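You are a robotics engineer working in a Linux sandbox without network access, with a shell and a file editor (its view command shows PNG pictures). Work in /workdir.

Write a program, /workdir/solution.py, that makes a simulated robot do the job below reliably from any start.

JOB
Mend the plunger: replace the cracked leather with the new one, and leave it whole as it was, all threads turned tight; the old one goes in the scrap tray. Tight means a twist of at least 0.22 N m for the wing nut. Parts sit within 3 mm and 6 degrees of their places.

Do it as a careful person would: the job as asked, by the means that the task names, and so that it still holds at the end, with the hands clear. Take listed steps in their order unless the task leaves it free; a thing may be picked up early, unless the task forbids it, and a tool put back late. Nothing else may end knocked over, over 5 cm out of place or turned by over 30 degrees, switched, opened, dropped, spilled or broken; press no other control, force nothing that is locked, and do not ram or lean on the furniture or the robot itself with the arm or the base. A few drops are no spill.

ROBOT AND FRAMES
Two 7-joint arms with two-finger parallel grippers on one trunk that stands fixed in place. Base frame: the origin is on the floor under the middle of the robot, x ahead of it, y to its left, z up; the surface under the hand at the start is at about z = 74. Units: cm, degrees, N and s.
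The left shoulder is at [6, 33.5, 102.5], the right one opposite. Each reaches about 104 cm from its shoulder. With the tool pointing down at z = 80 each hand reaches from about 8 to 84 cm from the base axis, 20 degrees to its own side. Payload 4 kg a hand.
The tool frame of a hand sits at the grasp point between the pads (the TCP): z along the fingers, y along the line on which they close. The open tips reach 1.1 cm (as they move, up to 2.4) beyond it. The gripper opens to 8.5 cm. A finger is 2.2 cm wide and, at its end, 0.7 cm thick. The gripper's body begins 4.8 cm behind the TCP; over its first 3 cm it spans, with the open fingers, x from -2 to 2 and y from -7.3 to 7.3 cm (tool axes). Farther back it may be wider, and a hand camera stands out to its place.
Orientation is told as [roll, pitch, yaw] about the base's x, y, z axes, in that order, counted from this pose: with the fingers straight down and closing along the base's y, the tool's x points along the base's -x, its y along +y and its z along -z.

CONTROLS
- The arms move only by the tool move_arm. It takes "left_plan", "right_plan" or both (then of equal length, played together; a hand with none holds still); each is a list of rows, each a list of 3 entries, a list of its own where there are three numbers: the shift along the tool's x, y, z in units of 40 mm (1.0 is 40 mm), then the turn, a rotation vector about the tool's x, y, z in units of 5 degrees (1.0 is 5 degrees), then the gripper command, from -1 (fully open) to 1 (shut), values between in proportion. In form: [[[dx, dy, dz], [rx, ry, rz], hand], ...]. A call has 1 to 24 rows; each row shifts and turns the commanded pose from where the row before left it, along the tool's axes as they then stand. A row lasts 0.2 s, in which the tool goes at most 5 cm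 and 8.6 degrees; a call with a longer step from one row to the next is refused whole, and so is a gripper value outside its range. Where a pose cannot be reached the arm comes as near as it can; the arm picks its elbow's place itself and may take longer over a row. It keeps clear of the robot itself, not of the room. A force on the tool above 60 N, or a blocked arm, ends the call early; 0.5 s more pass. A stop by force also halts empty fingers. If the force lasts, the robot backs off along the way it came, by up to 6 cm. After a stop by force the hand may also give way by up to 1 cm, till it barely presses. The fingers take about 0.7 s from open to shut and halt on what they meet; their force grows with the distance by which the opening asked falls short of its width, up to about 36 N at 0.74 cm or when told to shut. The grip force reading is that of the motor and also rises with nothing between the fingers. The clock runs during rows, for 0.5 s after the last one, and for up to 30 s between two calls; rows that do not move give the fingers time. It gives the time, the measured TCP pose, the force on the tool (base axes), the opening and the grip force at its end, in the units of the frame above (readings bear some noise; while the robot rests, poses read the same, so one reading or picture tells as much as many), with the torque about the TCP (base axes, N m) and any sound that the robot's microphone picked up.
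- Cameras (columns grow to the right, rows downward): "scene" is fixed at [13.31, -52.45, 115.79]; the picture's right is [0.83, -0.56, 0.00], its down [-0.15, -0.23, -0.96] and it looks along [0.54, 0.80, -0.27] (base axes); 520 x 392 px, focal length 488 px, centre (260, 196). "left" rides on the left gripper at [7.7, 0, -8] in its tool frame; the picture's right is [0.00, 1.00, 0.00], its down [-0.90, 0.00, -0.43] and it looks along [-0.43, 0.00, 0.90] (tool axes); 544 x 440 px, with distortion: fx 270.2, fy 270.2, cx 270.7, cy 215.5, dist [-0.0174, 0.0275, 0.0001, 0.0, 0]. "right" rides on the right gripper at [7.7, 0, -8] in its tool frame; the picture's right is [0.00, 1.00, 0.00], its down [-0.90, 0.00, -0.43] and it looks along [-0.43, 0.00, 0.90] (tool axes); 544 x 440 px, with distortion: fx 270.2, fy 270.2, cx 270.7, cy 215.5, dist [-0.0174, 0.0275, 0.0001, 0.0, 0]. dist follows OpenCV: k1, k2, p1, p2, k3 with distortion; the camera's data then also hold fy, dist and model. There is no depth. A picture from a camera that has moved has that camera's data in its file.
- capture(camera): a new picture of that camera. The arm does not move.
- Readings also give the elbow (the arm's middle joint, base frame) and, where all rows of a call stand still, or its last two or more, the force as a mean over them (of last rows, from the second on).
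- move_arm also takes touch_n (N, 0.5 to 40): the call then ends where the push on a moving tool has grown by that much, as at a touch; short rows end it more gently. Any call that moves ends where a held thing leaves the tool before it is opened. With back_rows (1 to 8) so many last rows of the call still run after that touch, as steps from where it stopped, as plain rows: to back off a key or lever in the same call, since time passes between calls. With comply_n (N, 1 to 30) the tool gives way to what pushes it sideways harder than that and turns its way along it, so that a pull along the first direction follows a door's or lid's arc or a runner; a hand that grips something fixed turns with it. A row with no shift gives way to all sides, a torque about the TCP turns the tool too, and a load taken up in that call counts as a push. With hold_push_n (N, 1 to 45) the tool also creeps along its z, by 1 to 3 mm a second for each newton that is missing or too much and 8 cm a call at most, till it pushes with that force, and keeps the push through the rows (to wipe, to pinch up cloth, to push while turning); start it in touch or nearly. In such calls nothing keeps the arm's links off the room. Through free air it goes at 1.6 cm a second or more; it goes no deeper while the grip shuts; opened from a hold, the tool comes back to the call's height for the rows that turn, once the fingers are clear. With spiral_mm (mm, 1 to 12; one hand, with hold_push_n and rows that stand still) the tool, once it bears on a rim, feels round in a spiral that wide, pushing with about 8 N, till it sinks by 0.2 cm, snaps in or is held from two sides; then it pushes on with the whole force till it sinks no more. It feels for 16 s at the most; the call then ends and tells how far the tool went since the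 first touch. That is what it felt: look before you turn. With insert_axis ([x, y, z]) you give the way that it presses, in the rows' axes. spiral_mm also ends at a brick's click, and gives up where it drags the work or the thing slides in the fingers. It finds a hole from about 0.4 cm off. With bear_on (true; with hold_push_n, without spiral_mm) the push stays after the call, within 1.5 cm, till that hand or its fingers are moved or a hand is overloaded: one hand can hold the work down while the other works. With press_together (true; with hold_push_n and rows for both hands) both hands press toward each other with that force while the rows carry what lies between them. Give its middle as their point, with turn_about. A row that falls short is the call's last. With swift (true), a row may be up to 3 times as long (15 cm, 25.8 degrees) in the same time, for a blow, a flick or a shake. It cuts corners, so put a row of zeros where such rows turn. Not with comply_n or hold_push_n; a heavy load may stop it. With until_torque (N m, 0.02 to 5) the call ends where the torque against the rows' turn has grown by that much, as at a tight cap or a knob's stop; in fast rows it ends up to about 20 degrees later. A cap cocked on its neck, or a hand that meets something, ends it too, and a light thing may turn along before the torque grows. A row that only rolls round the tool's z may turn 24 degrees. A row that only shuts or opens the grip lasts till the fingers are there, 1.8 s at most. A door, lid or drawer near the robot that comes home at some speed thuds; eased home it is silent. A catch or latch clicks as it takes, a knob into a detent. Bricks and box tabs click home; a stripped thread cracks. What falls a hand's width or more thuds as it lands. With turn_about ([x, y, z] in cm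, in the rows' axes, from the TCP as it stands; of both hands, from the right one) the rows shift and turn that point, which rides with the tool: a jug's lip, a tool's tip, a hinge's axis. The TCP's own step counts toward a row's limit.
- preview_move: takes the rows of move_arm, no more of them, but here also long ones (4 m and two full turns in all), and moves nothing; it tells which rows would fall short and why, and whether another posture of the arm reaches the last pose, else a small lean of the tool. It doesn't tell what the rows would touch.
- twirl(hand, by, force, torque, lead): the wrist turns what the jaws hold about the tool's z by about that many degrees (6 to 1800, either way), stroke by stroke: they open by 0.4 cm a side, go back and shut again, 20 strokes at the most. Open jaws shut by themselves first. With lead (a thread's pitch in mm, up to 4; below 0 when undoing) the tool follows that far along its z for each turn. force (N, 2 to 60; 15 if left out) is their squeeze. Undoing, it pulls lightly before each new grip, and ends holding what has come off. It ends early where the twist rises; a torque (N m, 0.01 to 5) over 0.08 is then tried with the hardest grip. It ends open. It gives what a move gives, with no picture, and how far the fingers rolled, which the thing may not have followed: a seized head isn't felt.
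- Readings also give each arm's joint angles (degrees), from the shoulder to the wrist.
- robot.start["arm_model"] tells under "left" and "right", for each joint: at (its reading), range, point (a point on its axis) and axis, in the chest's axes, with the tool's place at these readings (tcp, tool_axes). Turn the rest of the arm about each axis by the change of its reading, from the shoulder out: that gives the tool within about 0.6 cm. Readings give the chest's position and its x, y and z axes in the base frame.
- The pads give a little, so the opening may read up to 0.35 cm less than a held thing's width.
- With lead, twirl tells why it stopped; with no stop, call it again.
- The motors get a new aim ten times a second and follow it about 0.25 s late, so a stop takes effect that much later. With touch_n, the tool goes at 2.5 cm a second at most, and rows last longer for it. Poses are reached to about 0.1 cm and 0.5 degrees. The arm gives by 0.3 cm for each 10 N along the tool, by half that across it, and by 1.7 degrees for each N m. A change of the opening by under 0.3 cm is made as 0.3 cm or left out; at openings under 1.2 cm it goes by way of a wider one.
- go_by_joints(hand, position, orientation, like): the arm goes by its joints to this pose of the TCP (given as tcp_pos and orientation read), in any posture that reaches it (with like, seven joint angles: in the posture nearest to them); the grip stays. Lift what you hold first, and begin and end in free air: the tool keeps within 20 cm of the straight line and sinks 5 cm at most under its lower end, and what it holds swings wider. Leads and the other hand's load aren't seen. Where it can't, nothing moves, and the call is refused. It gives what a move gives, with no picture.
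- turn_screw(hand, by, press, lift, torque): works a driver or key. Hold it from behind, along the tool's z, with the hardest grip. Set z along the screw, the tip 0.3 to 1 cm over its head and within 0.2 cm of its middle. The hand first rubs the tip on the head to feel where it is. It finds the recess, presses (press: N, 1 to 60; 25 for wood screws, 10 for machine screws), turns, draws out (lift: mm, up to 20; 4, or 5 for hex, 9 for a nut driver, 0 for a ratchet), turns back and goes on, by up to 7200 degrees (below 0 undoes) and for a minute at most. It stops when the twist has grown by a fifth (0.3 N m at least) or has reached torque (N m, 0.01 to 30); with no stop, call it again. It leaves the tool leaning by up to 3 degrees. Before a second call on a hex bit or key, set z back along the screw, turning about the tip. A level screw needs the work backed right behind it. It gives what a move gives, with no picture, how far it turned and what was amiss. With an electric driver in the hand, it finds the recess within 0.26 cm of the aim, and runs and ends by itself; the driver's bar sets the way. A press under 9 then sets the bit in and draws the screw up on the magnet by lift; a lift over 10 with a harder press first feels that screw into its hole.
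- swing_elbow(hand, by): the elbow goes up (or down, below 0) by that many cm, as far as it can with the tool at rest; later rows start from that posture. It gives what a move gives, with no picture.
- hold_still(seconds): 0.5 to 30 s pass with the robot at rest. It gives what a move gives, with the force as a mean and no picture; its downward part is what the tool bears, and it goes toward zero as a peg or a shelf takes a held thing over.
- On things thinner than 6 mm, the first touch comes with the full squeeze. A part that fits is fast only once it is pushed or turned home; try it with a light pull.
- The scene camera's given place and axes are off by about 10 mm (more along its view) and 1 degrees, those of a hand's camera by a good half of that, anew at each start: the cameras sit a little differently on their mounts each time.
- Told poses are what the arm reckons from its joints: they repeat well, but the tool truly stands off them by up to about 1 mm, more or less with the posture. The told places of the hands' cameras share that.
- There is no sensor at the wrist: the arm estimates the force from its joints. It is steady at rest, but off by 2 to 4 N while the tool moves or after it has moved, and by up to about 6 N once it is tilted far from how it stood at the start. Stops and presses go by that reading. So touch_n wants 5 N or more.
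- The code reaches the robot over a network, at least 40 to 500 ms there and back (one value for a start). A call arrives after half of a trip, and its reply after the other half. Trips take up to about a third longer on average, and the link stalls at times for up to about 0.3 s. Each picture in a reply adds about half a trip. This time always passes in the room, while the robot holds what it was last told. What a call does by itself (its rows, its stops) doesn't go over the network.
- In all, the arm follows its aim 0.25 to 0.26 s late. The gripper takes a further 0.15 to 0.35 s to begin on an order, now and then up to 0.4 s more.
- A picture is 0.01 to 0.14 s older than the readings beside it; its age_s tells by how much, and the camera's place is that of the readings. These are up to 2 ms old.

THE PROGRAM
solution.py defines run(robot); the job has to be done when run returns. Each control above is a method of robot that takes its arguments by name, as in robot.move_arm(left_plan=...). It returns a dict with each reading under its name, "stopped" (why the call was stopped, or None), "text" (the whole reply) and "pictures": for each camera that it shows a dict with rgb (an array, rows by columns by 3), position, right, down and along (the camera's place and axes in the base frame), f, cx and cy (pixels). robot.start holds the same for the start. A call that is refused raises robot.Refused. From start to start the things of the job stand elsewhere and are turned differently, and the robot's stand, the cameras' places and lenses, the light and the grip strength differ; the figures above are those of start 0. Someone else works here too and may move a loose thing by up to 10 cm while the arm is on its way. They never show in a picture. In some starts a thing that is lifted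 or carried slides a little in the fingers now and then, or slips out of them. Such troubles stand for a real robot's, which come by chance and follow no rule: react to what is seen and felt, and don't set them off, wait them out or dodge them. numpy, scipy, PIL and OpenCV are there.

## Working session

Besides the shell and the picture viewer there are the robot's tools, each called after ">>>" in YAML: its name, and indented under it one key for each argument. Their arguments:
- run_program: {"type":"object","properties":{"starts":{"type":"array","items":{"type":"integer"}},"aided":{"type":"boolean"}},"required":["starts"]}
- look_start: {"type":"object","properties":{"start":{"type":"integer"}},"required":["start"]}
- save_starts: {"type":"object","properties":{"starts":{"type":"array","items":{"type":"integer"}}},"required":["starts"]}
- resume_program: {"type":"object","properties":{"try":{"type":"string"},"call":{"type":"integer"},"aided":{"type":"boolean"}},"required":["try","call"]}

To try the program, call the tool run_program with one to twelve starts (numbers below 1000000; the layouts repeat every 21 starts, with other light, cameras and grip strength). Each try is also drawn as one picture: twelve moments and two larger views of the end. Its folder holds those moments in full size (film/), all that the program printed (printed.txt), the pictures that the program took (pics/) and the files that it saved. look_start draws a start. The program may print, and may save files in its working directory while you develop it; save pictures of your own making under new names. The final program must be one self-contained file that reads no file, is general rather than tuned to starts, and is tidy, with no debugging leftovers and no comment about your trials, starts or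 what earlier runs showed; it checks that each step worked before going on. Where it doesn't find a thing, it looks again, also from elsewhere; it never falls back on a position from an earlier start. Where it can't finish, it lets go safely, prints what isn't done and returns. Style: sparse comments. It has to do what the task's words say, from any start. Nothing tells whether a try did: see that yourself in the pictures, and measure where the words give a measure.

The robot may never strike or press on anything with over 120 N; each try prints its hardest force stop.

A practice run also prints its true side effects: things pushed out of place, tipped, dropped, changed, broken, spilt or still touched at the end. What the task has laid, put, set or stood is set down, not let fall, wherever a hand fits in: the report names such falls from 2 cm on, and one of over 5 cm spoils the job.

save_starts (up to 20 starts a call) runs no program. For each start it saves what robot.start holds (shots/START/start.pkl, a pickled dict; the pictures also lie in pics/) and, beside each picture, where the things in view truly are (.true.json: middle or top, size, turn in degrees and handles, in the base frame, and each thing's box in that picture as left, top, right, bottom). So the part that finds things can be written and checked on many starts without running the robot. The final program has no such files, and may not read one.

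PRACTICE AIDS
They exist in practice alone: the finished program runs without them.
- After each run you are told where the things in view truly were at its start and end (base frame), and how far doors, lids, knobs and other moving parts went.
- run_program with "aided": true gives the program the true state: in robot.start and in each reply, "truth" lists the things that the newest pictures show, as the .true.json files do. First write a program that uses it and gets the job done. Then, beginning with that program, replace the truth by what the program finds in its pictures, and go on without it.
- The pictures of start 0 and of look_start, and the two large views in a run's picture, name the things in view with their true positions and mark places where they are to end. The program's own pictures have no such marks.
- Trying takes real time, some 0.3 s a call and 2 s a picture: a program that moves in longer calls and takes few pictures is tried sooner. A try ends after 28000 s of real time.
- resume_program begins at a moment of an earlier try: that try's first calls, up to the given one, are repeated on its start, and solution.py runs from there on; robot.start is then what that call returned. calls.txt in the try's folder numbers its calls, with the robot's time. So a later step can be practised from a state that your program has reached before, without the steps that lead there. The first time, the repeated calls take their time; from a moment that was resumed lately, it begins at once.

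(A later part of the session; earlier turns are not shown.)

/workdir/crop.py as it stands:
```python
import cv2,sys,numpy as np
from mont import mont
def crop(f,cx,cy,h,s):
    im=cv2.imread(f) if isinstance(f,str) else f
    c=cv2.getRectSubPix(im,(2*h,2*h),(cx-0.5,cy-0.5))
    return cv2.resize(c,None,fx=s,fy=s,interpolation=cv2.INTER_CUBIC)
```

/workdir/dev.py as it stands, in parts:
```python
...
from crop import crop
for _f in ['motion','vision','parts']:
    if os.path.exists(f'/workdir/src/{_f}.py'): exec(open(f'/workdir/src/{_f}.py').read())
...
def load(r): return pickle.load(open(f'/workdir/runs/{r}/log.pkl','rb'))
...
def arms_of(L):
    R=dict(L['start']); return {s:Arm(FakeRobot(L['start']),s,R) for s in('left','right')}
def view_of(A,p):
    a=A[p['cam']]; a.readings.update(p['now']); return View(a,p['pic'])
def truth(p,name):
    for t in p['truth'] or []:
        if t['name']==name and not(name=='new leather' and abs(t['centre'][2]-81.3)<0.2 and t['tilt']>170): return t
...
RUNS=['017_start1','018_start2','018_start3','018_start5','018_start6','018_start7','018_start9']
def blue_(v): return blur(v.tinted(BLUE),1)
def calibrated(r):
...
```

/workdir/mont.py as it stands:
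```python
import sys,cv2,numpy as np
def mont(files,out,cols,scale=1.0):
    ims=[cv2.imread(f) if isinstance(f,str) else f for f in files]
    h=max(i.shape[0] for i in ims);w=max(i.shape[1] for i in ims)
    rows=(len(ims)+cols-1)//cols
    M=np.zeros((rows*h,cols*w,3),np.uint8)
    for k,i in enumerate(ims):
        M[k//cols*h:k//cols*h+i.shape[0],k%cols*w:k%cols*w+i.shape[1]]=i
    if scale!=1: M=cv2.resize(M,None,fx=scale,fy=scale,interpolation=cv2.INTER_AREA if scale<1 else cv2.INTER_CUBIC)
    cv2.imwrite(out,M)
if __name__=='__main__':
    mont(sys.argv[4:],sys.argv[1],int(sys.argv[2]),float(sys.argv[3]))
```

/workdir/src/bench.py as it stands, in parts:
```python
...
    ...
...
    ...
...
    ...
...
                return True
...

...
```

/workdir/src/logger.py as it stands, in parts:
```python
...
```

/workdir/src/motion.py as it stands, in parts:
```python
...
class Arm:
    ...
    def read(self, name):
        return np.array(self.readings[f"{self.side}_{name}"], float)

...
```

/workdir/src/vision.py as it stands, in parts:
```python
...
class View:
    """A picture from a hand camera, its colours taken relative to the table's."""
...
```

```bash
                yield np.array(middle), np.sort(sides), wrap(angle + 90 * (sides[0] > sides[1]), 180)

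'''+s[b:]
s=s.replace('''    def trace(self''','''    def search(self, shape, poses, offsets):
        """The best of these poses, each tried at all offsets: its agreement, position and axes."""
        scores = np.array([self.agreement(shape, pos, axes, offsets) for pos, axes in poses])
        pose, offset = np.unravel_index(scores.argmax(), scores.shape)
        return scores.max(), poses[pose][0] + offsets[offset], poses[pose][1]

    def refine(self, shape, pos, axes, spread):
        """Fits a nearly right pose, which may be off by spread: three shifts and three turns."""
        def place(change):
            return pos + change[:3], turned(change[3:]) @ axes
        pose = place(align([(self, shape)], place, np.zeros(6), np.maximum(spread, 0.002), [3, 2]))
        return (self.agreement(shape, *pose)[0], *pose)

    def trace(self''')
s=s.replace("def sample(image","CELL = 0.25\n\n\ndef sample(image",1)
s=s.replace("""    Returns the parameters and, for each sight, the share of its edges that were met.
""","")
s=s.replace("""            if len(points) < 8:
                return values, np.zeros(len(sights))
""","""            if len(points) < 8:
                continue
""")
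s=s.replace("""
        def misses(trial):
            pos, axes = place(trial)
            return [((view.project(pos + points @ axes.T) - found) * normals).sum(1)
                    for view, points, found, normals, _ in pairs]
""","""        if not pairs:
            break

        def misses(trial):
            pos, axes = place(trial)
            return np.concatenate([((view.project(pos + points @ axes.T) - found) * normals).sum(1)
                                   for view, points, found, normals, _ in pairs])
""")
s=s.replace("np.concatenate(misses(v))","misses(v)").replace("np.concatenate(misses(values))","misses(values)")
a=s.index("    return values, np.array([np.mean(pair")
s=s[:a]+"    return values\n"
s=s.replace('''class View:''','''def offsets_within(*halves, step=0.1):
    return grid(*(np.linspace(-h, h, 1 + 2 * round(h / step)) for h in halves)).reshape(-1, 3)


class View:''')
open('/workdir/src/vision.py','w').write(s)
EOF
cat > src/parts.py <<'EOF'


# ---------------------------------------------------------------- the things of the job

def turned_shape(profile, edges):
    return Shape([ring(*profile[k]) for k in edges], lathe(profile))


def plate_shape(height=0.6):
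    column = lathe([(0, 0), (3.2, 0), (3.2, 11.1), (2.9, 13.2), (0, 13.2)])
    corners = PLATE_SIZE / 2 * [(1, 1), (-1, 1), (-1, -1), (1, -1), (1, 1)]

    def inside(x, y, z):
        return column(x, y, z) | ((abs(x) < corners[0, 0]) & (abs(y) < corners[0, 1]) & (z < height))
    return Shape([chain([point(c, z) for c in corners], 0.4) for z in (0, height)], inside)


def nut_shape(half=0.18):
    hub = [(0.43, 0), (0.98, 0), (0.78, 1.03), (0.43, 1.03)]
    wing = [(0.85, 0.1), (1.2, 0.25), (1.95, 1.2), (2.0, 2.1), (1.75, 2.3), (1.2, 2.0), (0.75, 1.0)]
    in_hub, in_wing = lathe(hub), lathe(wing)
    edges = [ring(*corner) for corner in hub]
    edges += [chain([(face, side * r, h) for r, h in wing], 0.2) for face in (-half, half) for side in (-1, 1)]
    return Shape(edges, lambda x, y, z: in_hub(x, y, z) | (in_wing(0, y, z) & (abs(x) < half)))


@dataclass(eq=False)
class Part:
    name: str
    shape: Shape
    tint: list
    patch: tuple    # radius and height of a ring on it that shows the tint
    match: float    # the agreement from which it counts as seen
    seat: float     # height of its foot over the table when it is on the plunger
    width: float    # where it is gripped
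    opening: float  # of the fingers on their way there
    bite: float     # height of the finger tips over its foot

    @property
    def hang(self):
        """How far its foot lies under the TCP."""
        return self.bite + tip_reach(self.width)

    @property
    def radius(self):
        return np.hypot(*self.shape.points[:, :2].T).max()


# Ranges of log brightness, log red/green and log green/blue against the table, and of fine detail.
ANY = (-999, 999)
BLUE = [ANY, (-2, -0.2), (-2, -0.18), ANY]
RED = [ANY, (0.55, 3), (-0.4, 0.3), ANY]
TAN = [(-1.2, 1), (0.17, 0.5), (0.22, 0.6), ANY]
BRASS = [ANY, (0, 0.5), (0.62, 4), ANY]
WHITE = [(0.18, 3), (-0.25, 0.12), (-0.25, 0.15), ANY]
DARK = [(-3, -0.45), (-0.02, 0.3), (-0.12, 0.22), ANY]
STEEL = [(-3, 0.05), (-0.15, 0.06), (-0.18, 0.15), (4, 999)]
BARE = [(-0.6, 0.4), (-0.12, 0.12), (-0.12, 0.12), (0, 5)]

PLATE_SIZE = np.array([9.0, 12.0])
TRAY_SIZE = np.array([11.0, 13.0])
TRAY_FLOOR, TRAY_RIM = 0.4, 2.5
ROD_TOP = 14.05
PITCH = 0.125
TIGHT = 0.36

PLATE = plate_shape()
CROWN = turned_shape([(0, 12.25), (2.6, 12.25), (2.6, 13.0), (0.95, 13.1), (0.78, 14.1), (0, 14.1)], [1, 2, 4])
CUP = turned_shape([(0.45, 0), (2.65, 0), (2.85, 1.6), (2.53, 1.6), (2.35, 0.4), (0.45, 0.38)], [0, 1, 2, 3, 5])
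FLANGED = turned_shape([(0.45, 0), (2.28, 0), (2.28, 0.48), (1.19, 0.68), (1.19, 2.27), (0.45, 2.27)], range(6))
WASHER = turned_shape([(0.46, 0), (2.6, 0.06), (2.6, 0.82), (2.5, 0.9), (0.46, 0.8)], [1, 2, 4])

NUT = Part("wing nut", nut_shape(), STEEL, (0.6, 1.0), 0.28, 13.1, 4.0, 5.4, 0.48)
DISC = Part("guide disc", WASHER, WHITE, (1.8, 0.8), 0.55, 12.2, 5.2, 6.8, 0.12)
FOLLOWER = Part("follower", FLANGED, BRASS, (1.7, 0.6), 0.45, 9.9, 2.4, 3.6, 1.3)
OLD = Part("cracked leather", CUP, DARK, (1.8, 0.7), 0.45, 9.5, 5.6, 7.4, 0.15)
NEW = Part("new leather", CUP, TAN, (1.8, 0.7), 0.5, 9.5, 5.6, 7.2, 0.15)
EOF
cat > src/bench.py <<'EOF'


# ---------------------------------------------------------------- what is known of the bench

class Bench:
    """Where things stand, and how to find them in a view."""

    def __init__(self):
        self.table = 74.0
        self.rod, self.plate_yaw = None, 0.0
        self.tray, self.tray_yaw = None, 0.0
        self.lying = {}
        self.blocked = []

    def at(self, xy, height):
        return point(xy, self.table + height)

    def spot_plunger(self, view, near, half):
        """Notes the blue plate that has the plunger's lower leather over it."""
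        def place(v):
            return v[:3], turned(v[3] * UP)
        best = 0.4
        for middle, _, yaw in view.rectangles(BLUE, self.at(near, 0.6), half):
            for guess in (yaw, yaw + 90):
                fit = align([(view, PLATE)], place, [*middle, self.table, guess], [3, 3, 1, 20], [12, 6, 3], BLUE)
                score = view.agreement(PLATE, *place(fit))[0]
                if score > best and view.share(TAN, fit[:3] + ring(2.7, 7.0)) > 0.15:
                    best, self.rod, self.plate_yaw = score, fit[:2], fit[3]
        return best > 0.4

    def calibrate(self, arm, views, doubt):
        """Fits the camera's mount and the plunger's place, which may be off by doubt, to these views."""
        def place(v):
            arm.mount = v[3:]
            return self.at(v, 0), turned(v[2] * UP)
        spread = [doubt, doubt, 4 * doubt] + [0.7] * 6
        sights = [(view, shape) for view in views for shape in (PLATE, CROWN)]
        fit = align(sights[::2], place, [*self.rod, self.plate_yaw, *np.zeros(6)], spread, [25, 12, 6], BLUE)
        fit = align(sights, place, fit, spread, [8, 4, 2, 2])
        if np.median([view.agreement(shape, *place(fit))[0] for view, shape in sights[1::2]]) < 0.5:
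            arm.mount = np.zeros(6)
            raise Trouble(f"the {arm.side} camera's views of the plunger do not agree")
        self.rod, self.plate_yaw = fit[:2], fit[2]

    def spot_tray(self, view):
        for middle, sides, yaw in view.rectangles(RED, self.at(view.arm.pos, TRAY_RIM), 30):
            if np.all(abs(sides - TRAY_SIZE) < 1.5):
                self.tray, self.tray_yaw = middle, yaw
                return True
        return False

    def floor(self, xy):
        """Height over the table of what a part would stand on there."""
        if self.tray is not None and self.box_gap(self.at(xy, 0), self.tray, self.tray_yaw, TRAY_SIZE, 0, 1) <= 0:
            return TRAY_FLOOR
        return 0.0

    def spot(self, view, part, near, half):
        """The pose of this part where it lies loose near that place, or None."""
        yaws = range(0, 180, 9) if part is NUT else [0]
        best = (part.match, None, None)
        for middle in view.blobs(part.tint, part.patch[0] + 0.9, self.at(near, part.patch[1]), half)[:8]:
            foot = self.at(middle, self.floor(middle))
            if part is NUT and view.share(BARE, foot + ring(3.5, 1.0)) < 0.5:
                continue
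            poses = [(foot, turned(yaw * UP)) for yaw in yaws]
            rough = view.search(part.shape, poses, offsets_within(0.72, 0.72, 0, step=0.12))
            fit = view.refine(part.shape, *rough[1:], [1, 1, 0, 0, 0, 10 * (part is NUT)])
            if fit[0] > best[0] and view.share(part.tint, fit[1] + ring(*part.patch)) > 0.65:
                best = fit
        if best[1] is None:
            return None
        self.lying[part] = best[1][:2]
        return best[1:]

    def spot_on_rod(self, view, part):
        """The pose of this part if it is the topmost on the rod, or None."""
        rises, yaws = (np.arange(-0.1, 1.2, 0.2), range(0, 180, 6)) if part is NUT else ([0, 0.3], [0])
        poses = [(self.at(self.rod, part.seat + rise), turned(yaw * UP)) for rise in rises for yaw in yaws]
        rough = view.search(part.shape, poses, offsets_within(0.1, 0.1, 0.1))
        score, foot, axes = view.refine(part.shape, *rough[1:], [0.03, 0.03, 0.3, 0, 0, 5 * (part is NUT)])
        if max(score, rough[0]) > 0.36 and view.share(part.tint, foot + ring(*part.patch)) > 0.6:
            return foot, axes
        return None

    def box_gap(self, points, middle, yaw, size, rounding, height):
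        """Distance of the points from an upright box with rounded corners that stands on the table."""
        local = (points - self.at(middle, 0)) @ turned(yaw * UP)
        beside = np.linalg.norm(np.maximum(abs(local[..., :2]) - np.divide(size, 2), 0), axis=-1) - rounding
        return np.hypot(np.maximum(beside, 0), np.maximum(local[..., 2] - height, 0))

    def gap(self, points, but=None):
        """Distance of the points from the nearest thing on the table."""
        boxes = [(self.rod, self.plate_yaw, PLATE_SIZE, 0, 1.2), (self.rod, self.plate_yaw, (0, 1.5), 3.0, 15.4)]
        if self.tray is not None:
            boxes.append((self.tray, self.tray_yaw, TRAY_SIZE, 0, TRAY_RIM))
        boxes += [(xy, 0, 0, part.radius, 2.3) for part, xy in self.lying.items() if part is not but]
        return np.min([self.box_gap(points, *box) for box in boxes], axis=0)

    def room(self, pos, axes, opening, but):
        """How far a hand at this pose, taken as a bunch of balls, keeps from everything but that part."""
        half, tip = opening / 2, tip_reach(opening)
        balls = np.array([(0.6, half + 0.4, tip - 0.5, 0.5), (-0.6, half + 0.4, tip - 0.5, 0.5),
                          (0, half + 0.6, tip - 2.5, 1.1), (0, half + 1.3, -5.5, 2.1),
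                          (0, 0, -9, 4.3), (0, 0, -15, 4.8), (7.7, 2, -9.5, 3.0)])
        balls = np.vstack([balls, balls * [1, -1, 1, 1]])
        return np.min(self.gap(pos + balls[:, :3] @ axes.T, but) - balls[:, 3])

    def free_spot(self, arms, part=None):
        """A place between the robot and the plunger with room all round, well within reach of these arms."""
        spots = self.at(self.rod, 0) + grid(np.arange(-26, -12.9), np.arange(-26, 26.1), [0]).reshape(-1, 3)
        slack = np.min([arm.slack(spots + 19 * UP) for arm in arms], axis=0)
        merit = 8 * np.minimum(self.gap(spots, part), 7.5) + 3 * np.minimum(slack, 9)
        merit -= np.linalg.norm(spots[:, :2] - self.rod + [15, 0], axis=1)
        for xy in self.blocked:
            merit -= 50 * (np.linalg.norm(spots[:, :2] - xy, axis=1) < 8)
        return spots[merit.argmax(), :2]
EOF
cat > src/job.py <<'EOF'


# ---------------------------------------------------------------- the job

class Mender:
    def __init__(self, robot):
        readings = dict(robot.start)
        self.main, self.helper = Arm(robot, "right", readings), Arm(robot, "left", readings)
        self.bench = Bench()
        self.thread = 0.0  # degrees by which the nut stands short of its seat

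    def other(self, arm):
        return self.helper if arm is self.main else self.main

    @property
    def cruise(self):
        """The TCP's height at which the fingers and any part in them pass over the plunger."""
        return self.bench.table + ROD_TOP + 4.5

    # ---- getting about

    def travel(self, arm, pos, axes=None, opening=None):
        """Up, across and down again, with the other arm out of the way."""
        self.rest(self.other(arm))
        axes = tool_axes(arm.easy_yaw(pos)) if axes is None else axes
        if length((pos - arm.aim)[:2]) > 1.5 or length(rotvec(arm.aim_axes.T @ axes)) > 15:
            if arm.aim[2] < self.cruise - 0.3:
                arm.rise(self.cruise)
            if pos[2] < self.cruise - 0.3:
                arm.go(point(pos, self.cruise), axes, opening)
        arm.go(pos, axes, opening)

    def rest(self, arm):
        if length(arm.aim - arm.rest_pos) > 3:
            if arm.aim[2] < self.cruise - 0.3:
                arm.rise(self.cruise)
            arm.go(arm.rest_pos, tool_axes(arm.easy_yaw(arm.rest_pos)))

    def view_from(self, arm, xy, above=0.0):
        self.travel(arm, arm.nearest(point(xy, self.cruise + above)), opening=OPEN)
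        return arm.look()

    def views_around(self, arm, near):
        """Views of that place, then from round about, then of the whole bench through either hand."""
        if near is not None:
            for shift in ((0, 0), (-6, 9), (-6, -9), (5, 12), (5, -12)):
                yield self.view_from(arm, np.maximum(near + shift, [30, -60]))
        for hand in (arm, self.other(arm)):
            for x, y in ((48, 14), (36, 8), (36, 32), (58, 44), (64, 22), (58, 0)):
                yield self.view_from(hand, (x, hand.sign * y), 8)

    def let_go(self):
        """After a mishap: gets both hands empty and clear of the work."""
        for arm in (self.main, self.helper):
            part = arm.held
            if part:
                self.bench.lying[part] = arm.pos[:2]
                threaded = length(arm.foot[:2] - self.bench.rod) < 1 and arm.foot[2] < self.bench.table + ROD_TOP - 0.4
                if arm.width > 0.3 and not threaded and "left the tool" not in (arm.readings["stopped"] or ""):
                    self.park(arm, [arm])
            arm.held = None
            if arm.asked < arm.width - 0.2:
                arm.jaws(min(OPEN, arm.width + 1.3))
        for arm in (self.main, self.helper):
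            if arm.aim[2] < self.cruise - 0.3:
                if tilt(-arm.aim_axes[:, 2]) > 30:
                    arm.go(arm.aim - 10 * arm.aim_axes[:, 2])
                arm.rise(self.cruise)

    def attempt(self, step, *arguments, tries=5):
        for count in range(tries):
            try:
                if count:
                    self.let_go()
                return step(*arguments)
            except Trouble as trouble:
                print(f"Setback: {trouble}.")
        raise Hopeless("it went wrong too often")

    # ---- getting to know the bench

    def find_plunger(self):
        bench = self.bench
        for arm in (self.helper, self.main):
            arm.unfold()
        for view in self.views_around(self.main, None):
            if bench.spot_plunger(view, view.arm.pos + [8, 0, 0], 35):
                if self.main.slack(point(bench.rod, self.cruise)) < -3:
                    self.main, self.helper = self.helper, self.main
                if bench.spot_plunger(self.view_from(self.main, bench.rod - [7, 0], 5), bench.rod, 12):
                    return
        raise Hopeless("the plunger is nowhere to be seen")

    def feel_table(self):
        arm, bench = self.main, self.bench
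        xy = bench.free_spot([arm])
        while self.view_from(arm, xy).share(BARE, bench.at(xy, 0) + offsets_within(2.5, 2.5, 0, step=0.5)) < 0.9:
            bench.blocked.append(xy)
            xy = bench.free_spot([arm])
            if len(bench.blocked) > 6:
                raise Hopeless("there is no free place on the table")
        arm.rise(bench.table + 7, opening=0)
        if not arm.lower(bench.table - 3, force=8, step=0.3):
            raise Hopeless("the table is not where it should be")
        felt = arm.pos[2] - tip_reach(0)
        note("table", felt)
        if abs(felt - bench.table) > 0.4:
            bench.table = felt
        arm.rise(self.cruise)
        bench.blocked.clear()

    def measure_plunger(self):
        """Views from all sides give both the rod's place and how the camera truly sits."""
        arm, bench = self.main, self.bench
        views = [self.view_from(arm, bench.rod - [6, 0], 5)]
        if not bench.spot_plunger(views[0], bench.rod, 12):
            raise Trouble("the plunger is not where it was seen")
        for turn in (20, 110, 200, 290):
            over = arm.nearest(point(bench.rod, self.cruise - 0.8))
            arm.go(over, tool_axes(arm.bearing(over) + arm.sign * (turn + 10)))
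            views.append(arm.look())
        bench.calibrate(arm, views, 5)
        note("rod", bench.rod, arm.mount)
        for view in views:
            if bench.spot(view, NEW, bench.rod, 30):
                break

    def find_tray(self):
        arm, bench = self.helper, self.bench
        views = [self.view_from(arm, bench.rod + [-8, arm.sign * aside], 6) for aside in (14, 4)]
        bench.calibrate(arm, views, 0.01)
        note("mount", arm.mount)
        if not any(map(bench.spot_tray, views)) and not any(map(bench.spot_tray, self.views_around(arm, None))):
            raise Hopeless("the scrap tray is nowhere to be seen")
        note("tray", bench.tray, bench.tray_yaw)

    def find(self, part, arm):
        for view in self.views_around(arm, self.bench.lying.get(part)):
            pose = self.bench.spot(view, part, view.arm.pos, 24)
            if pose:
                return pose
        raise Hopeless(f"the {part.name} is nowhere to be seen")

    # ---- loose parts

    def plan_grasp(self, part, foot, axes, arm):
        """The hand, and its pose, that get at the part with the most room, this hand and upright if they can."""
        options = []
        for hand in (arm, self.other(arm)):
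            easy = hand.easy_yaw(foot)
            yaws = heading(axes[:, 0]) + np.array([0, 180]) if part is NUT else easy + np.arange(0, 360, 15)
            for yaw, lean in grid(yaws, [0, -10, 10, -20, 20, -28, 28]).reshape(-1, 2):
                tool = tool_axes(yaw, lean)
                pos = foot + (part.bite + 1.1 * abs(tool[2, 0])) * UP - tip_reach(part.width) * tool[:, 2]
                if hand.slack(point(pos, self.cruise), tool) > 0 and abs(hand.wrist_angle(pos, yaw)) < 166:
                    room = min(self.bench.room(pos, tool, part.opening, part), 1.0)
                    winding = abs(hand.wrist_angle(pos, yaw) - hand.wrist_angle(pos, easy))
                    cost = winding / 900 + 0.4 * (hand is not arm) + (0.5 + abs(lean) / 100 if lean else 0)
                    options.append((room - cost, hand, pos, tool))
        if not options:
            raise Hopeless(f"the {part.name} is out of reach")
        return max(options, key=lambda option: option[0])[1:]

    def pick(self, part, arm):
        """Grips the part where it lies; returns the hand that has it."""
        foot, axes = self.find(part, arm)
        for _ in range(5):
            hand, pos, tool = self.plan_grasp(part, foot, axes, arm)
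            self.travel(hand, pos + 4 * UP, tool, max(part.opening, 6.0))
            seen = self.bench.spot(hand.look(), part, foot, 12) or self.find(part, hand)
            shift, spin = seen[0] - foot, wrap(heading(seen[1][:, 0]) - heading(axes[:, 0]), 180)
            foot, axes = seen
            if length(shift) < 0.8 and abs(spin) < 12 and length(hand.aim - pos) < 5:
                break
        else:
            raise Trouble(f"the {part.name} does not stay put")
        pos, tool = pos + shift, turned(spin * UP) @ tool
        hand.settle(pos + 2.6 * UP, tool, opening=part.opening)
        if hand.lower(pos[2], step=0.5) and hand.pos[2] > pos[2] + 0.25:
            raise Trouble(f"a finger met something beside the {part.name}")
        hand.settle(pos)
        hand.clamp(part, part.width)
        between = foot + tool[:, 1] * (tool[:, 1] @ (hand.pos - foot))
        hand.hold(part, between, turned(hand.yaw * UP))
        del self.bench.lying[part]
        return hand

    def take(self, part, arm):
        """Gets the part squarely into that hand, by way of a better place on the table if need be."""
        for _ in range(3):
            hand = self.pick(part, arm)
            if hand is arm and tilt(-hand.load_axes[:, 2]) < 3:
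                return
            self.park(hand, [hand, arm])
        raise Trouble(f"the {part.name} cannot be gripped squarely")

    def check_grip(self, arm):
        """Looks whether the held part has slid in the fingers, and notes by how much."""
        view, part = arm.look(), arm.held
        foot, axes = arm.foot, arm.axes @ arm.load_axes
        oval = np.diag([1, min(1.0, arm.width / part.width), 1])
        pivot = foot + axes[:, 2] * (part.bite + 0.6)
        swings = [turned(angle * arm.axes[:, 1]) for angle in range(-24, 25, 6)]
        poses = [(pivot + swing @ (foot - pivot), swing @ axes @ oval) for swing in swings]
        spread = [0.2, 0.2, 0.2, 3, 3, 4 * (part is NUT)]
        stayed = view.refine(part.shape, foot, axes @ oval, spread)
        rough = view.search(part.shape, poses, offsets_within(0.9, 0, 0.7) @ arm.axes.T)
        slid = view.refine(part.shape, *rough[1:], spread)
        score, seen_foot, seen_axes = slid if slid[0] > stayed[0] + 0.08 else stayed
        # Small changes along the line of sight, across the pads or in tilt are below what one view can tell.
        shift, sight = seen_foot - foot, (foot - view.eye) / length(foot - view.eye)
        shift -= sight * np.clip(shift @ sight, -0.4, 0.4) + arm.axes[:, 1] * (shift @ arm.axes[:, 1])
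        swing = rotvec(axes.T @ seen_axes @ np.linalg.inv(oval))[1]
        note("grip", part.name, stayed[0], slid[0], (seen_foot - foot) @ arm.axes, shift @ arm.axes, swing)
        if score > part.match:
            arm.hold(part, foot + shift, axes @ turned([0, swing * (abs(swing) > 3.5), 0]))
        return view

    def set_down(self, arm, xy):
        """Lowers the held part on that place; tells whether it got down there."""
        part, floor = arm.held, self.bench.at(xy, self.bench.floor(xy))
        pos, axes = arm.pose_for(floor, arm.yaw)
        self.travel(arm, pos + 2.8 * UP, axes)
        arm.lower(pos[2] - 0.8)
        note("down", part.name, arm.foot[2] - floor[2])
        if arm.foot[2] > floor[2] + 0.8:
            return False
        arm.jaws(part.opening)
        self.bench.lying[part] = floor[:2]
        arm.rise(self.cruise)
        return True

    def park(self, arm, arms):
        """Sets the held part down on a free place that these arms reach."""
        bench = self.bench
        bench.blocked.clear()
        for _ in range(6):
            xy = bench.free_spot(arms, arm.held)
            self.travel(arm, point(xy, self.cruise), arm.pose_for(0, arm.easy_yaw(xy))[1])
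            view = self.check_grip(arm)
            bare = view.share(BARE, bench.at(xy, 0) + offsets_within(3, 4, 0, step=0.5) @ turned(-arm.yaw * UP))
            note("bare", bare)
            if bare > 0.85 and self.set_down(arm, xy):
                return
            bench.blocked.append(xy)
        raise Hopeless("there is no free place on the table")

    # ---- work on the rod

    def over_rod(self, part, yaw=None):
        """Looks down on the plunger; the part's pose if it is the topmost there."""
        arm, bench = self.main, self.bench
        axes = None if yaw is None else tool_axes(yaw)
        self.travel(arm, point(bench.rod, self.cruise), axes, max(part.opening, 5.4))
        pose = bench.spot_on_rod(arm.look(), part)
        if not pose:
            arm.go(arm.aim, tool_axes(arm.bearing(bench.rod) + arm.sign * 100), OPEN)
            pose = bench.spot_on_rod(arm.look(), part)
        note("on rod", part.name, pose and (pose[0] - bench.at(bench.rod, part.seat), heading(pose[1][:, 0])))
        if pose:
            bench.lying.pop(part, None)
        return pose

    def grip_on_rod(self, part, z, yaw):
        arm, foot = self.main, point(self.bench.rod, z)
        pos = foot + part.hang * UP
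        self.travel(arm, pos + 2.6 * UP, tool_axes(yaw), part.opening)
        arm.settle(pos + 2.6 * UP)
        if arm.lower(pos[2], step=0.5) and arm.pos[2] > pos[2] + 0.25:
            raise Trouble(f"a finger met something beside the {part.name}")
        arm.settle(pos)
        arm.clamp(part, part.width)

    def lift_off(self, part):
        arm = self.main
        arm.hold(part, arm.pos - part.hang * UP, turned(arm.yaw * UP))
        if arm.lower(self.bench.table + ROD_TOP + 0.6 + part.hang, force=40, step=0.5):
            arm.lower(arm.pos[2] - 1.2)
            raise Trouble(f"the {part.name} does not come off")

    def steady_leather(self):
        """The other hand takes the cracked leather from the side, lest it cling to the follower."""
        arm, bench = self.helper, self.bench
        axes = tool_axes(110 * arm.sign, 80)
        pos = bench.at(bench.rod, OLD.seat + 0.8) - (tip_reach(OLD.width) - 1.0) * axes[:, 2]
        arm.go(pos - 16 * axes[:, 2] + 8 * UP, axes, OPEN)
        arm.go(pos - 6 * axes[:, 2])
        if arm.feel(pos, force=10, step=0.5) and length(arm.pos - pos) > 0.5:
            raise Trouble("the second hand met something on its way to the leather")
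        arm.clamp(OLD, OLD.width)

    def leave_leather(self):
        arm = self.helper
        arm.jaws(OPEN)
        arm.go(arm.aim - 7 * arm.aim_axes[:, 2])
        arm.go(arm.aim - 9 * arm.aim_axes[:, 2] + 8 * UP)
        self.rest(arm)

    def remove(self, part):
        arm, bench = self.main, self.bench
        pose = self.over_rod(part)
        if not pose:
            self.find(part, arm)
            return
        if part is NUT:
            self.unscrew(pose)
        elif part is FOLLOWER:
            self.grip_on_rod(part, bench.table + part.seat, 110 * self.helper.sign)
            self.steady_leather()
            stuck = arm.lower(arm.aim[2] + 2.5, force=40)
            self.leave_leather()
            if stuck or arm.width < 0.8 * part.width:
                raise Trouble("the follower does not part from the leather")
        else:
            self.grip_on_rod(part, bench.table + part.seat, arm.easy_yaw(bench.rod))
        self.lift_off(part)
        self.park(arm, [arm, self.helper] if part is OLD else [arm])

    def slip_on(self, yaw):
        """Lowers the held part over the rod till it bears."""
        arm, bench, part = self.main, self.bench, self.main.held
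        top = bench.at(bench.rod, ROD_TOP)
        self.travel(arm, *arm.pose_for(top + 0.6 * UP, yaw))
        self.check_grip(arm)
        if tilt(-arm.load_axes[:, 2]) > (3 if part is NUT else 15) or abs(arm.load_foot[0]) > (0.25 if part is NUT else 0.7):
            raise Trouble(f"the {part.name} has slid in the fingers")
        arm.settle(*arm.pose_for(top + 0.5 * UP, yaw))
        home = bench.table + part.seat + arm.pos[2] - arm.foot[2]
        arm.lower(home - 0.6)
        note("seat", part.name, arm.pos[2] - home)
        if part is not NUT and arm.pos[2] > home + 0.6:
            arm.play([arm.row()] * 3, hold_push_n=8, spiral_mm=5, insert_axis=(-UP @ arm.aim_axes).tolist())
            arm.lower(home - 0.6, force=8)
            note("seat after spiral", part.name, arm.pos[2] - home)
            if arm.pos[2] > home + 0.8:
                arm.lower(self.cruise, force=30, step=0.5)
                raise Trouble(f"the {part.name} does not go down the rod")

    def fit(self, part):
        arm, bench = self.main, self.bench
        if part in bench.lying and length(bench.lying[part] - bench.rod) < 4 and self.over_rod(part):
            return
        self.take(part, arm)
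        self.slip_on(arm.easy_yaw(bench.rod))
        arm.jaws(part.opening)
        bench.lying[part] = bench.rod
        pose = self.over_rod(part)
        if not pose or pose[0][2] > bench.table + part.seat + 0.45:
            raise Trouble(f"the {part.name} is not on its seat")

    # ---- the wing nut

    def stroke_room(self, way):
        """How far the hand may roll from here: way 1 tightens, way -1 undoes."""
        return 90 + way * wrap(self.main.yaw - self.main.bearing(self.bench.rod) - 180)

    def grip_nut(self, pose):
        """Takes the nut by its wing tips, the wrist within a quarter turn of its middle."""
        middle = self.main.bearing(self.bench.rod) + 180
        z = max(pose[0][2], self.bench.table + NUT.seat)
        self.grip_on_rod(NUT, z, middle + wrap(heading(pose[1][:, 0]) - middle, 180))

    def regrip_nut(self, roll):
        arm = self.main
        arm.jaws(NUT.opening)
        if roll:
            arm.play(arm.roll_rows(roll))
        if length(arm.pos[:2] - self.bench.rod) > 0.12:
            arm.settle(point(self.bench.rod, arm.aim[2]))
        arm.clamp(NUT, NUT.width)

    def turn_nut(self, angle, step=12.0, **options):
        arm = self.main
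        stop = arm.play(arm.roll_rows(angle, PITCH, step), **options)
        if abs(arm.width - NUT.width) > 0.35 or (stop and "torque" not in stop):
            raise Trouble("the fingers lost their hold on the nut's wings")
        return stop

    def nut_is_free(self):
        """Tugs at the nut; if its thread holds it, the hand goes back."""
        arm, z = self.main, self.main.pos[2]
        arm.play([arm.row([0, 0, -0.4])])
        note("tug", arm.pos[2] - z)
        if arm.pos[2] - z > 0.2:
            return True
        arm.play([arm.row([0, 0, 0.4])])
        return False

    def unscrew(self, pose):
        self.grip_nut(pose)
        for _ in range(24):
            angle = self.stroke_room(-1)
            self.turn_nut(-angle)
            self.thread += angle
            if self.nut_is_free():
                note("thread", self.thread)
                return
            self.regrip_nut(180)
        raise Trouble("the wing nut does not come off")

    def start_nut(self):
        arm, bench = self.main, self.bench
        pose = length(bench.lying.get(NUT, bench.rod) - bench.rod) < 4 and self.over_rod(NUT)
        if pose:
            self.grip_nut(pose)
        else:
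            self.take(NUT, arm)
            self.slip_on(arm.bearing(bench.rod) - 90)
        arm.held = None
        bench.lying[NUT] = bench.rod
        z, angle = arm.pos[2], self.stroke_room(1)
        self.turn_nut(angle, hold_push_n=5)
        note("sank", z - arm.pos[2])
        z = arm.pos[2]
        if self.nut_is_free():
            self.lift_off(NUT)
            raise Trouble("the wing nut did not catch the thread")
        del bench.lying[NUT]
        self.thread -= angle
        arm.jaws(NUT.opening)
        arm.aim = arm.pos
        arm.go(point(bench.rod, z))

    def tighten_nut(self):
        """Spins the nut down, then turns it slowly till it resists, and once more from a new grip."""
        arm = self.main
        pose = self.over_rod(NUT, arm.yaw)
        if not pose:
            raise Trouble("the wing nut is not seen on the rod")
        self.grip_nut(pose)
        stops = 0
        for _ in range(60):
            room, slow = self.stroke_room(1), stops or self.thread < 330
            if room < 15 and not stops:
                self.regrip_nut(-180)
                continue
            angle, step = (24, 1.5) if stops else (60, 3) if slow else (min(room, self.thread - 270), 12)
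            yaw = arm.yaw
            stop = self.turn_nut(angle, step, until_torque=TIGHT + 0.1 * (not slow))
            self.thread -= wrap(yaw - arm.yaw - 90) + 90
            stops = stops + 1 if stop else 0
            note("turn", angle, self.thread, stops, arm.yaw, arm.width, arm.read("moment")[2])
            if stops == 2:
                break
            if stop or (slow and self.stroke_room(1) >= 15):
                self.regrip_nut(0)
        else:
            raise Trouble("the wing nut does not get tight")
        arm.jaws(NUT.opening)
        pose = self.over_rod(NUT, arm.yaw)
        if not pose or pose[0][2] > self.bench.table + NUT.seat + 0.3:
            raise Trouble("the wing nut is not down on the disc")

    # ---- the old leather

    def scrap(self):
        bench = self.bench
        arm = max((self.main, self.helper), key=lambda hand: hand.slack(point(bench.tray, self.cruise)))
        if bench.floor(self.find(OLD, arm)[0]):
            return
        self.take(OLD, arm)
        for back in (0, 5, 10):
            self.travel(arm, arm.nearest(point(bench.tray + [3 - back, 0], self.cruise + 4 + back)))
            if bench.spot_tray(self.check_grip(arm)):
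                break
        else:
            self.park(arm, [arm])
            any(map(bench.spot_tray, self.views_around(arm, bench.tray)))
            raise Trouble("the scrap tray is not where it was")
        self.travel(arm, point(bench.tray, self.cruise))
        if not self.set_down(arm, bench.tray):
            raise Trouble("the cracked leather did not get down into the tray")
        if not bench.floor(self.find(OLD, arm)[0]):
            raise Trouble("the cracked leather is not in the tray")

    def work(self):
        steps = [("find the plunger", self.find_plunger),
                 ("feel the table", self.feel_table),
                 ("measure the plunger", self.measure_plunger),
                 ("find the scrap tray", self.find_tray)]
        steps += [(f"take off the {part.name}", self.remove, part) for part in (NUT, DISC, FOLLOWER, OLD)]
        steps += [(f"fit the {part.name}", self.fit, part) for part in (NEW, FOLLOWER, DISC)]
        steps += [("start the wing nut", self.start_nut),
                  ("tighten the wing nut", self.tighten_nut),
                  ("put the cracked leather in the scrap tray", self.scrap)]
        try:
            while steps:
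                note("STEP", steps[0][0], self.main.readings["t"])
                self.attempt(*steps[0][1:])
                del steps[0]
            print("The plunger is mended and the cracked leather is in the scrap tray.")
        except Hopeless as why:
            print(f"Giving up, as {why}. Not done: {', '.join(step[0] for step in steps)}.")
        try:
            self.attempt(self.withdraw, tries=2)
        except Hopeless:
            print("The hands could not be brought to rest.")

    def withdraw(self):
        self.let_go()
        for arm in (self.helper, self.main):
            self.rest(arm)


def run(robot):
    Mender(robot).work()
EOF
python - <<'EOF'
s=open('/workdir/src/vision.py').read()
s=s.replace("def align(sights, place, start, spread, reaches, cue=None):","def align(sights, place, start, spread, reaches, tint=None):")
s=s.replace("    values = np.array(start, float)\n","    values = start = np.array(start, float)\n    spread = np.array(spread, float)\n")
s=s.replace("reach, cue and cue(view))","reach, tint)")
s=s.replace("def edges_near(self, pixels, normals, reach, image=None):","def edges_near(self, pixels, normals, reach, tint=None):")
s=s.replace("image = self.image if image is None else image","image = blur(self.tinted(tint), 1) if tint else self.image")
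open('/workdir/src/vision.py','w').write(s)
s=open('/workdir/src/logger.py').read()
s=s.replace("class _Log:","np.set_printoptions(suppress=True,precision=2,linewidth=200)\n_L=[None]\ndef note(*a): print(_L[0].n if _L[0] else '',*[round(float(x),2) if isinstance(x,(float,np.floating)) else x for x in a])\nclass _Log:")
s=s.replace("    L=_Log(robot)\n","    L=_L[0]=_Log(robot)\n")
s=s.replace("pic=out['pictures'][kw['camera']],","pic=out['pictures'][kw['camera']],mount=getattr(_sys._getframe(1).f_locals.get('self'),'mount',None),")
open('/workdir/src/logger.py','w').write(s)
EOF
cat > build.sh <<'EOF'
cd /workdir; cat src/motion.py src/vision.py src/parts.py src/bench.py src/job.py $1 src/logger.py > solution.py; python -m pyflakes solution.py 2>/dev/null; python -c "import solution"
EOF
sh build.sh; wc solution.py; df -h /workdir | tail -1; du -sh runs
```

```text
 1202  6556 55775 solution.py
/dev/vda        252G  1.8G   80G   3% /
357M	runs
```

```bash
cd /workdir && python - <<'EOF'
s=open('dev.py').read()
s=s.replace("['motion','vision','parts']","['motion','vision','parts','bench']")
s=s[:s.index('def blue_(')]+'''def note(*a): pass
def calibrated(r):
    L=load(r); A=arms_of(L); a=A['right']
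    P=[p for p in L['pics'] if p['note'] in('cal','overview')][:6]
    c=np.array(truth(P[0],'wing nut')['centre'][:2]); V=[view_of(A,p) for p in P]
    B=Bench(); B.rod=c; B.calibrate(a,V,5)
    return L,A,B.rod,c
'''
s=s.replace("a.readings.update(p['now']); return","a.readings.update(p['now']); a.mount=a.mount if p.get('mount') is None else p['mount']; return")
open('dev.py','w').write(s)
EOF
cat > t8.py <<'EOF'
from dev import *
import json
for s in range(20):
    st=pickle.load(open(f'shots/{s}/start.pkl','rb')); A=arms_of(dict(start=st))
    c=[t for t in json.load(open(f'shots/{s}/pics/000_scene.true.json'))['things'] if t['name']=='wing nut'][0]['centre'][:2]
    o=[]
    for side in('right','left'):
        B=Bench(); v=View(A[side],st['pictures'][side]); ok=B.spot_plunger(v,v.arm.pos+[8,0,0],40); ok2=B.spot_tray(v)
        o+=[side,ok and (B.rod-c,round(B.plate_yaw,1)),ok2 and (B.tray-c,round(B.tray_yaw,1))]
    print(s,*o)
EOF
python t8.py | sed 's/np.float64//g;s/array//g'
```

```text
0 right (([ 0.52, -0.77]), (0.9)) False left (([-0.56, -0.67]), (-0.7)) (([ 0.12, 26.15]), 0.0)
1 right (([-0.39,  0.79]), (0.1)) False left (([-0.05,  0.33]), (0.2)) (([ 0.26, 27.57]), 0.0)
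2 right (([ 1.23, -0.47]), (-0.3)) False left False (([ 0.16, 26.76]), 0.0)
3 right (([ 0.98, -0.02]), (-0.8)) False left (([ 0.07, -0.27]), (-0.1)) (([ 0.51, 27.01]), 0.0)
4 right (([-0.29,  0.81]), (0.0)) False left (([-0.08,  0.56]), (-0.5)) (([ 0.56, 27.69]), 0.0)
5 right (([-0.34,  0.24]), (-0.9)) False left (([-0.23, -0.11]), (-0.0)) False
6 right (([ 0.43, -0.94]), (-1.3)) False left (([-0.76,  0.02]), (0.2)) (([-0.08, 27.19]), 0.0)
7 right (([-0.25, -0.4 ]), (0.1)) False left (([ 0.33, -0.96]), (-0.0)) (([ 0.28, 26.12]), 0.0)
8 right (([-0.27, -0.26]), (0.7)) False left False False
9 right (([-0.3 ,  0.22]), (0.0)) False left False (([-0.75, 27.34]), 0.0)
10 right (([0.05, 0.09]), (0.1)) False left False (([-0.4 , 27.36]), 0.0)
11 right (([0.14, 0.17]), (0.1)) False left (([-0.02, -0.11]), (-0.2)) (([ 0.31, 27.26]), 0.0)
12 right (([ 0.05, -0.91]), (-0.1)) False left (([-0.26, -0.21]), (0.6)) (([ 0.28, 27.16]), 0.0)
13 right (([ 0., -0.]), (0.4)) False left (([1.29, 0.15]), (0.0)) False
14 right (([-1.04,  0.21]), (0.1)) False left False (([-0.11, 26.22]), 0.0)
15 right (([0.15, 1.09]), (-0.0)) False left (([ 0.28, -0.38]), (-0.8)) (([ 0.71, 26.9 ]), 0.0)
16 right (([-0.58,  0.33]), (-0.1)) False left (([-0.04, -0.47]), (0.1)) (([ 0.32, 26.75]), 0.0)
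17 right (([-0.52,  0.52]), (-0.1)) False left (([-0.5 , -0.45]), (-0.5)) (([-0.44, 26.57]), 0.0)
18 right (([-0.53, -1.27]), (-0.3)) False left (([ 0.31, -0.65]), (-0.3)) (([ 0.93, 26.63]), 0.0)
19 right (([1.09, 0.09]), (0.4)) False left (([ 0.06, -0.28]), (0.0)) (([ 0.14, 27.22]), 0.0)
```

>>> run_program:
  starts: [0,6]
  aided: true

```text
start 0: the program ran to its end; ended at 762 s after 385 calls; force stops 0; side effects: none; picture: runs/021_start0/film.png
truly, at the start (base frame, cm): new leather middle [58.0, 5.0, 81.3], turned -90.0 degrees; plunger spacer middle [58.0, 5.0, 82.8], turned -90.0 degrees; new leather middle [57.3, -6.0, 74.8], turned -173.0 degrees; plunger follower middle [58.0, 5.0, 85.0], turned -90.0 degrees; nylon guide disc middle [58.0, 5.0, 86.6], turned -90.0 degrees; wing nut middle [58.0, 5.0, 88.2], turned -90.0 degrees; cracked leather middle [58.0, 5.0, 84.3], turned -90.0 degrees; scrap top [59.0, 32.0, 74.4], turned -90.0 degrees; scrap tray middle [59.0, 32.0, 75.2], turned -90.0 degrees
truly, at the end (base frame, cm): new leather middle [58.0, 5.0, 81.3], turned -90.0 degrees; plunger spacer middle [58.0, 5.0, 82.8], turned -90.0 degrees; new leather middle [58.0, 5.0, 84.3], turned -173.0 degrees; plunger follower middle [57.9, 5.0, 85.0], turned 172.0 degrees; nylon guide disc middle [58.0, 5.1, 86.6], turned -82.0 degrees; wing nut middle [58.0, 5.0, 88.2], turned 10.0 degrees; cracked leather middle [59.0, 32.0, 75.2], turned -69.0 degrees; scrap top [59.0, 32.0, 74.4], turned -90.0 degrees; scrap tray middle [59.0, 32.0, 75.2], turned -90.0 degrees
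rray([-0.01, -0.01, -0.04]), -1.786531455383639e-10)
Setback: the guide disc slipped out of the fingers.
137 on rod guide disc None
139 STEP take off the follower 285.0
141 on rod follower (array([ 0.09,  0.01, -0.1 ]), -2.850827316434916e-11)
164 grip follower 0.7 0.7 [-0.04 -0.   -0.01] [-0.03  0.   -0.02] -0.82
164 bare 1.0
166 down follower 0.03
168 STEP take off the cracked leather 351.3
170 on rod cracked leather (array([-0.1 , -0.02,  0.14]), 1.0991321116546486e-10)
179 grip cracked leather 0.59 0.59 [-0.06 -0.01 -0.11] [-0.09 -0.   -0.07] 0.09
179 bare 1.0
181 down cracked leather 0.01
183 STEP fit the new leather 377.9
206 grip new leather 0.74 0.74 [-0.05 -0.02 -0.09] [-0.08 -0.   -0.06] 0.23
210 seat new leather 0.03
213 on rod new leather (array([-0.02,  0.01,  0.03]), 4.700438548926056e-11)
213 STEP fit the follower 431.0
Setback: the follower slipped out of the fingers.
Setback: the follower slipped out of the fingers.
251 grip follower 0.72 0.72 [-0.03 -0.03 -0.09] [-0.06 -0.   -0.04] -0.31
256 seat follower 0.04
259 on rod follower (array([-0.01, -0.01,  0.03]), 2.6216742534949166e-10)
259 STEP fit the guide disc 495.3
271 grip guide disc 0.86 0.86 [-0.04 -0.02 -0.01] [-0.03  0.   -0.02] -0.0
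273 seat guide disc 0.0
276 on rod guide disc (array([-0.  ,  0.07, -0.04]), -8.737165518195284e-12)
276 STEP start the wing nut 519.9
288 grip wing nut 0.71 0.72 [-0.02 -0.01 -0.04] [-0.03 -0.   -0.02] -0.34
290 seat wing nut 0.78
291 sank 0.07
292 tug 0.01
295 STEP tighten the wing nut 553.0
299 on rod wing nut (array([ 0.08, -0.11,  0.61]), 122.69431658563052)
305 turn 176.05 1930.67 0 126.65 4.0 -0.18
309 turn 180.0 1750.67 0 126.65 4.0 -0.12
313 turn 180.0 1570.67 0 126.65 4.0 -0.14
317 turn 180.0 1390.67 0 126.65 3.97 -0.22
321 turn 180.0 1210.67 0 126.65 4.0 -0.18
325 turn 180.0 1030.67 0 126.65 4.0 -0.23
329 turn 180.0 850.67 0 126.65 4.0 -0.25
333 turn 180.0 670.67 0 126.65 4.0 -0.25
337 turn 180.0 490.67 0 126.65 4.0 0.05
341 turn 180.0 310.67 0 126.65 4.0 -0.13
345 turn 60 250.67 0 -113.35 4.0 -0.08
348 turn 60 190.67 0 -173.35 4.0 -0.17
351 turn 60 130.67 0 126.65 4.0 -0.04
355 turn 60 110.92 1 -73.1 4.0 -0.4
358 turn 24 105.42 2 -78.6 4.0 -0.45
361 on rod wing nut (array([0.01, 0.1 , 0.23]), 100.33284053879609)
361 STEP put the cracked leather in the scrap tray 720.9
377 grip cracked leather 0.65 0.59 [-0.01 -0.09  0.09] [0.03 0.   0.02] 0.17
380 down cracked leather 0.07
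The plunger is mended and the cracked leather is in the scrap tray.

start 6: the program ran to its end; ended at 696 s after 377 calls; force stops 0; side effects: none; picture: runs/021_start6/film.png
truly, at the start (base frame, cm): new leather middle [58.0, -5.0, 81.3], turned -90.0 degrees; plunger spacer middle [58.0, -5.0, 82.8], turned -90.0 degrees; new leather middle [56.3, 7.1, 74.8], turned -110.0 degrees; plunger follower middle [58.0, -5.0, 85.0], turned -90.0 degrees; nylon guide disc middle [58.0, -5.0, 86.6], turned -90.0 degrees; wing nut middle [58.0, -5.0, 88.2], turned -90.0 degrees; cracked leather middle [58.0, -5.0, 84.3], turned -90.0 degrees; scrap top [59.0, 22.0, 74.4], turned -90.0 degrees; scrap tray middle [59.0, 22.0, 75.2], turned -90.0 degrees
truly, at the end (base frame, cm): new leather middle [58.0, -5.0, 81.3], turned -90.0 degrees; plunger spacer middle [58.0, -5.0, 82.8], turned -90.0 degrees; new leather middle [58.0, -5.0, 84.3], turned -111.0 degrees; plunger follower middle [58.0, -5.0, 85.0], turned 159.0 degrees; nylon guide disc middle [58.0, -4.9, 86.6], turned -90.0 degrees; wing nut middle [58.0, -5.0, 88.2], turned 10.0 degrees; cracked leather middle [58.9, 21.9, 75.2], turned -81.0 degrees; scrap top [59.0, 22.0, 74.4], turned -90.0 degrees; scrap tray middle [59.0, 22.0, 75.2], turned -90.0 degrees
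   0.01] -0.06
135 bare 1.0
137 down guide disc 0.02
139 STEP take off the follower 263.8
141 on rod follower (array([-0. , -0. ,  0.1]), -1.4253332675082763e-11)
163 grip follower 0.71 0.72 [-0.05  0.04 -0.05] [-0.06 -0.   -0.04] -0.48
163 bare 1.0
165 down follower 0.01
167 STEP take off the cracked leather 322.9
169 on rod cracked leather (array([-0.09, -0.02,  0.16]), -1.481320866864316e-10)
178 grip cracked leather 0.62 0.62 [-0.    0.    0.06] [0.03 0.   0.02] 0.04
178 bare 1.0
180 down cracked leather 0.03
182 STEP fit the new leather 346.5
194 grip new leather 0.69 0.69 [-0.02 -0.02 -0.05] [-0.04 -0.   -0.03] 0.35
196 seat new leather 0.08
199 on rod new leather (array([-0.09,  0.05,  0.18]), -2.5610202563112686e-10)
199 STEP fit the follower 370.2
213 grip follower 0.63 0.63 [-0.04  0.01 -0.01] [-0.03  0.   -0.02] -0.33
216 seat follower 0.01
219 on rod follower (array([-0.1 , -0.  ,  0.24]), -4.24546795174265e-11)
219 STEP fit the guide disc 396.4
231 grip guide disc 0.9 0.9 [-0.03 -0.02  0.01] [-0.01  0.   -0.01] -0.02
233 seat guide disc 0.01
236 on rod guide disc (array([-0.09,  0.02,  0.05]), 2.753300741833581e-10)
236 STEP start the wing nut 418.5
251 grip wing nut 0.61 0.61 [ 0.02 -0.    0.  ] [ 0.01 -0.    0.01] 0.04
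256 seat wing nut 0.72
257 sank 0.06
258 tug 0.0
261 STEP tighten the wing nut 452.9
265 on rod wing nut (array([ 0.01, -0.  ,  0.73]), 119.64876649919749)
278 turn 181.02 1918.31 0 118.82 4.0 0.08
282 turn 180.0 1738.31 0 118.82 4.0 0.1
286 turn 180.0 1558.31 0 118.82 4.0 0.04
290 turn 180.0 1378.31 0 118.82 4.0 0.05
294 turn 180.0 1198.31 0 118.82 4.0 0.14
298 turn 180.0 1018.31 0 118.82 4.0 0.18
302 turn 180.0 838.31 0 118.82 4.0 0.16
306 turn 180.0 658.31 0 118.82 4.0 0.17
310 turn 180.0 478.31 0 118.82 4.0 0.13
314 turn 180.0 298.31 0 118.82 4.0 0.13
318 turn 60 238.31 0 -121.18 4.0 0.04
321 turn 60 178.31 0 178.82 4.0 0.14
324 turn 60 118.31 0 118.82 4.0 0.18
328 turn 60 101.09 1 -78.4 4.0 0.0
331 turn 24 77.09 0 -102.4 3.89 0.04
Setback: the fingers lost their hold on the nut's wings.
340 on rod wing nut (array([-0.  ,  0.1 ,  0.15]), 144.1674590142204)
346 turn 60 34.37 1 101.5 4.0 -0.23
349 turn 24 31.77 2 98.9 4.0 -0.05
355 on rod wing nut (array([0.01, 0.  , 0.03]), 100.88004432813702)
355 STEP put the cracked leather in the scrap tray 660.5
369 grip cracked leather 0.7 0.7 [-0.06 -0.06 -0.04] [-0.06 -0.   -0.04] -0.12
372 down cracked leather 0.05
The plunger is mended and the cracked leather is in the scrap tray.
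```

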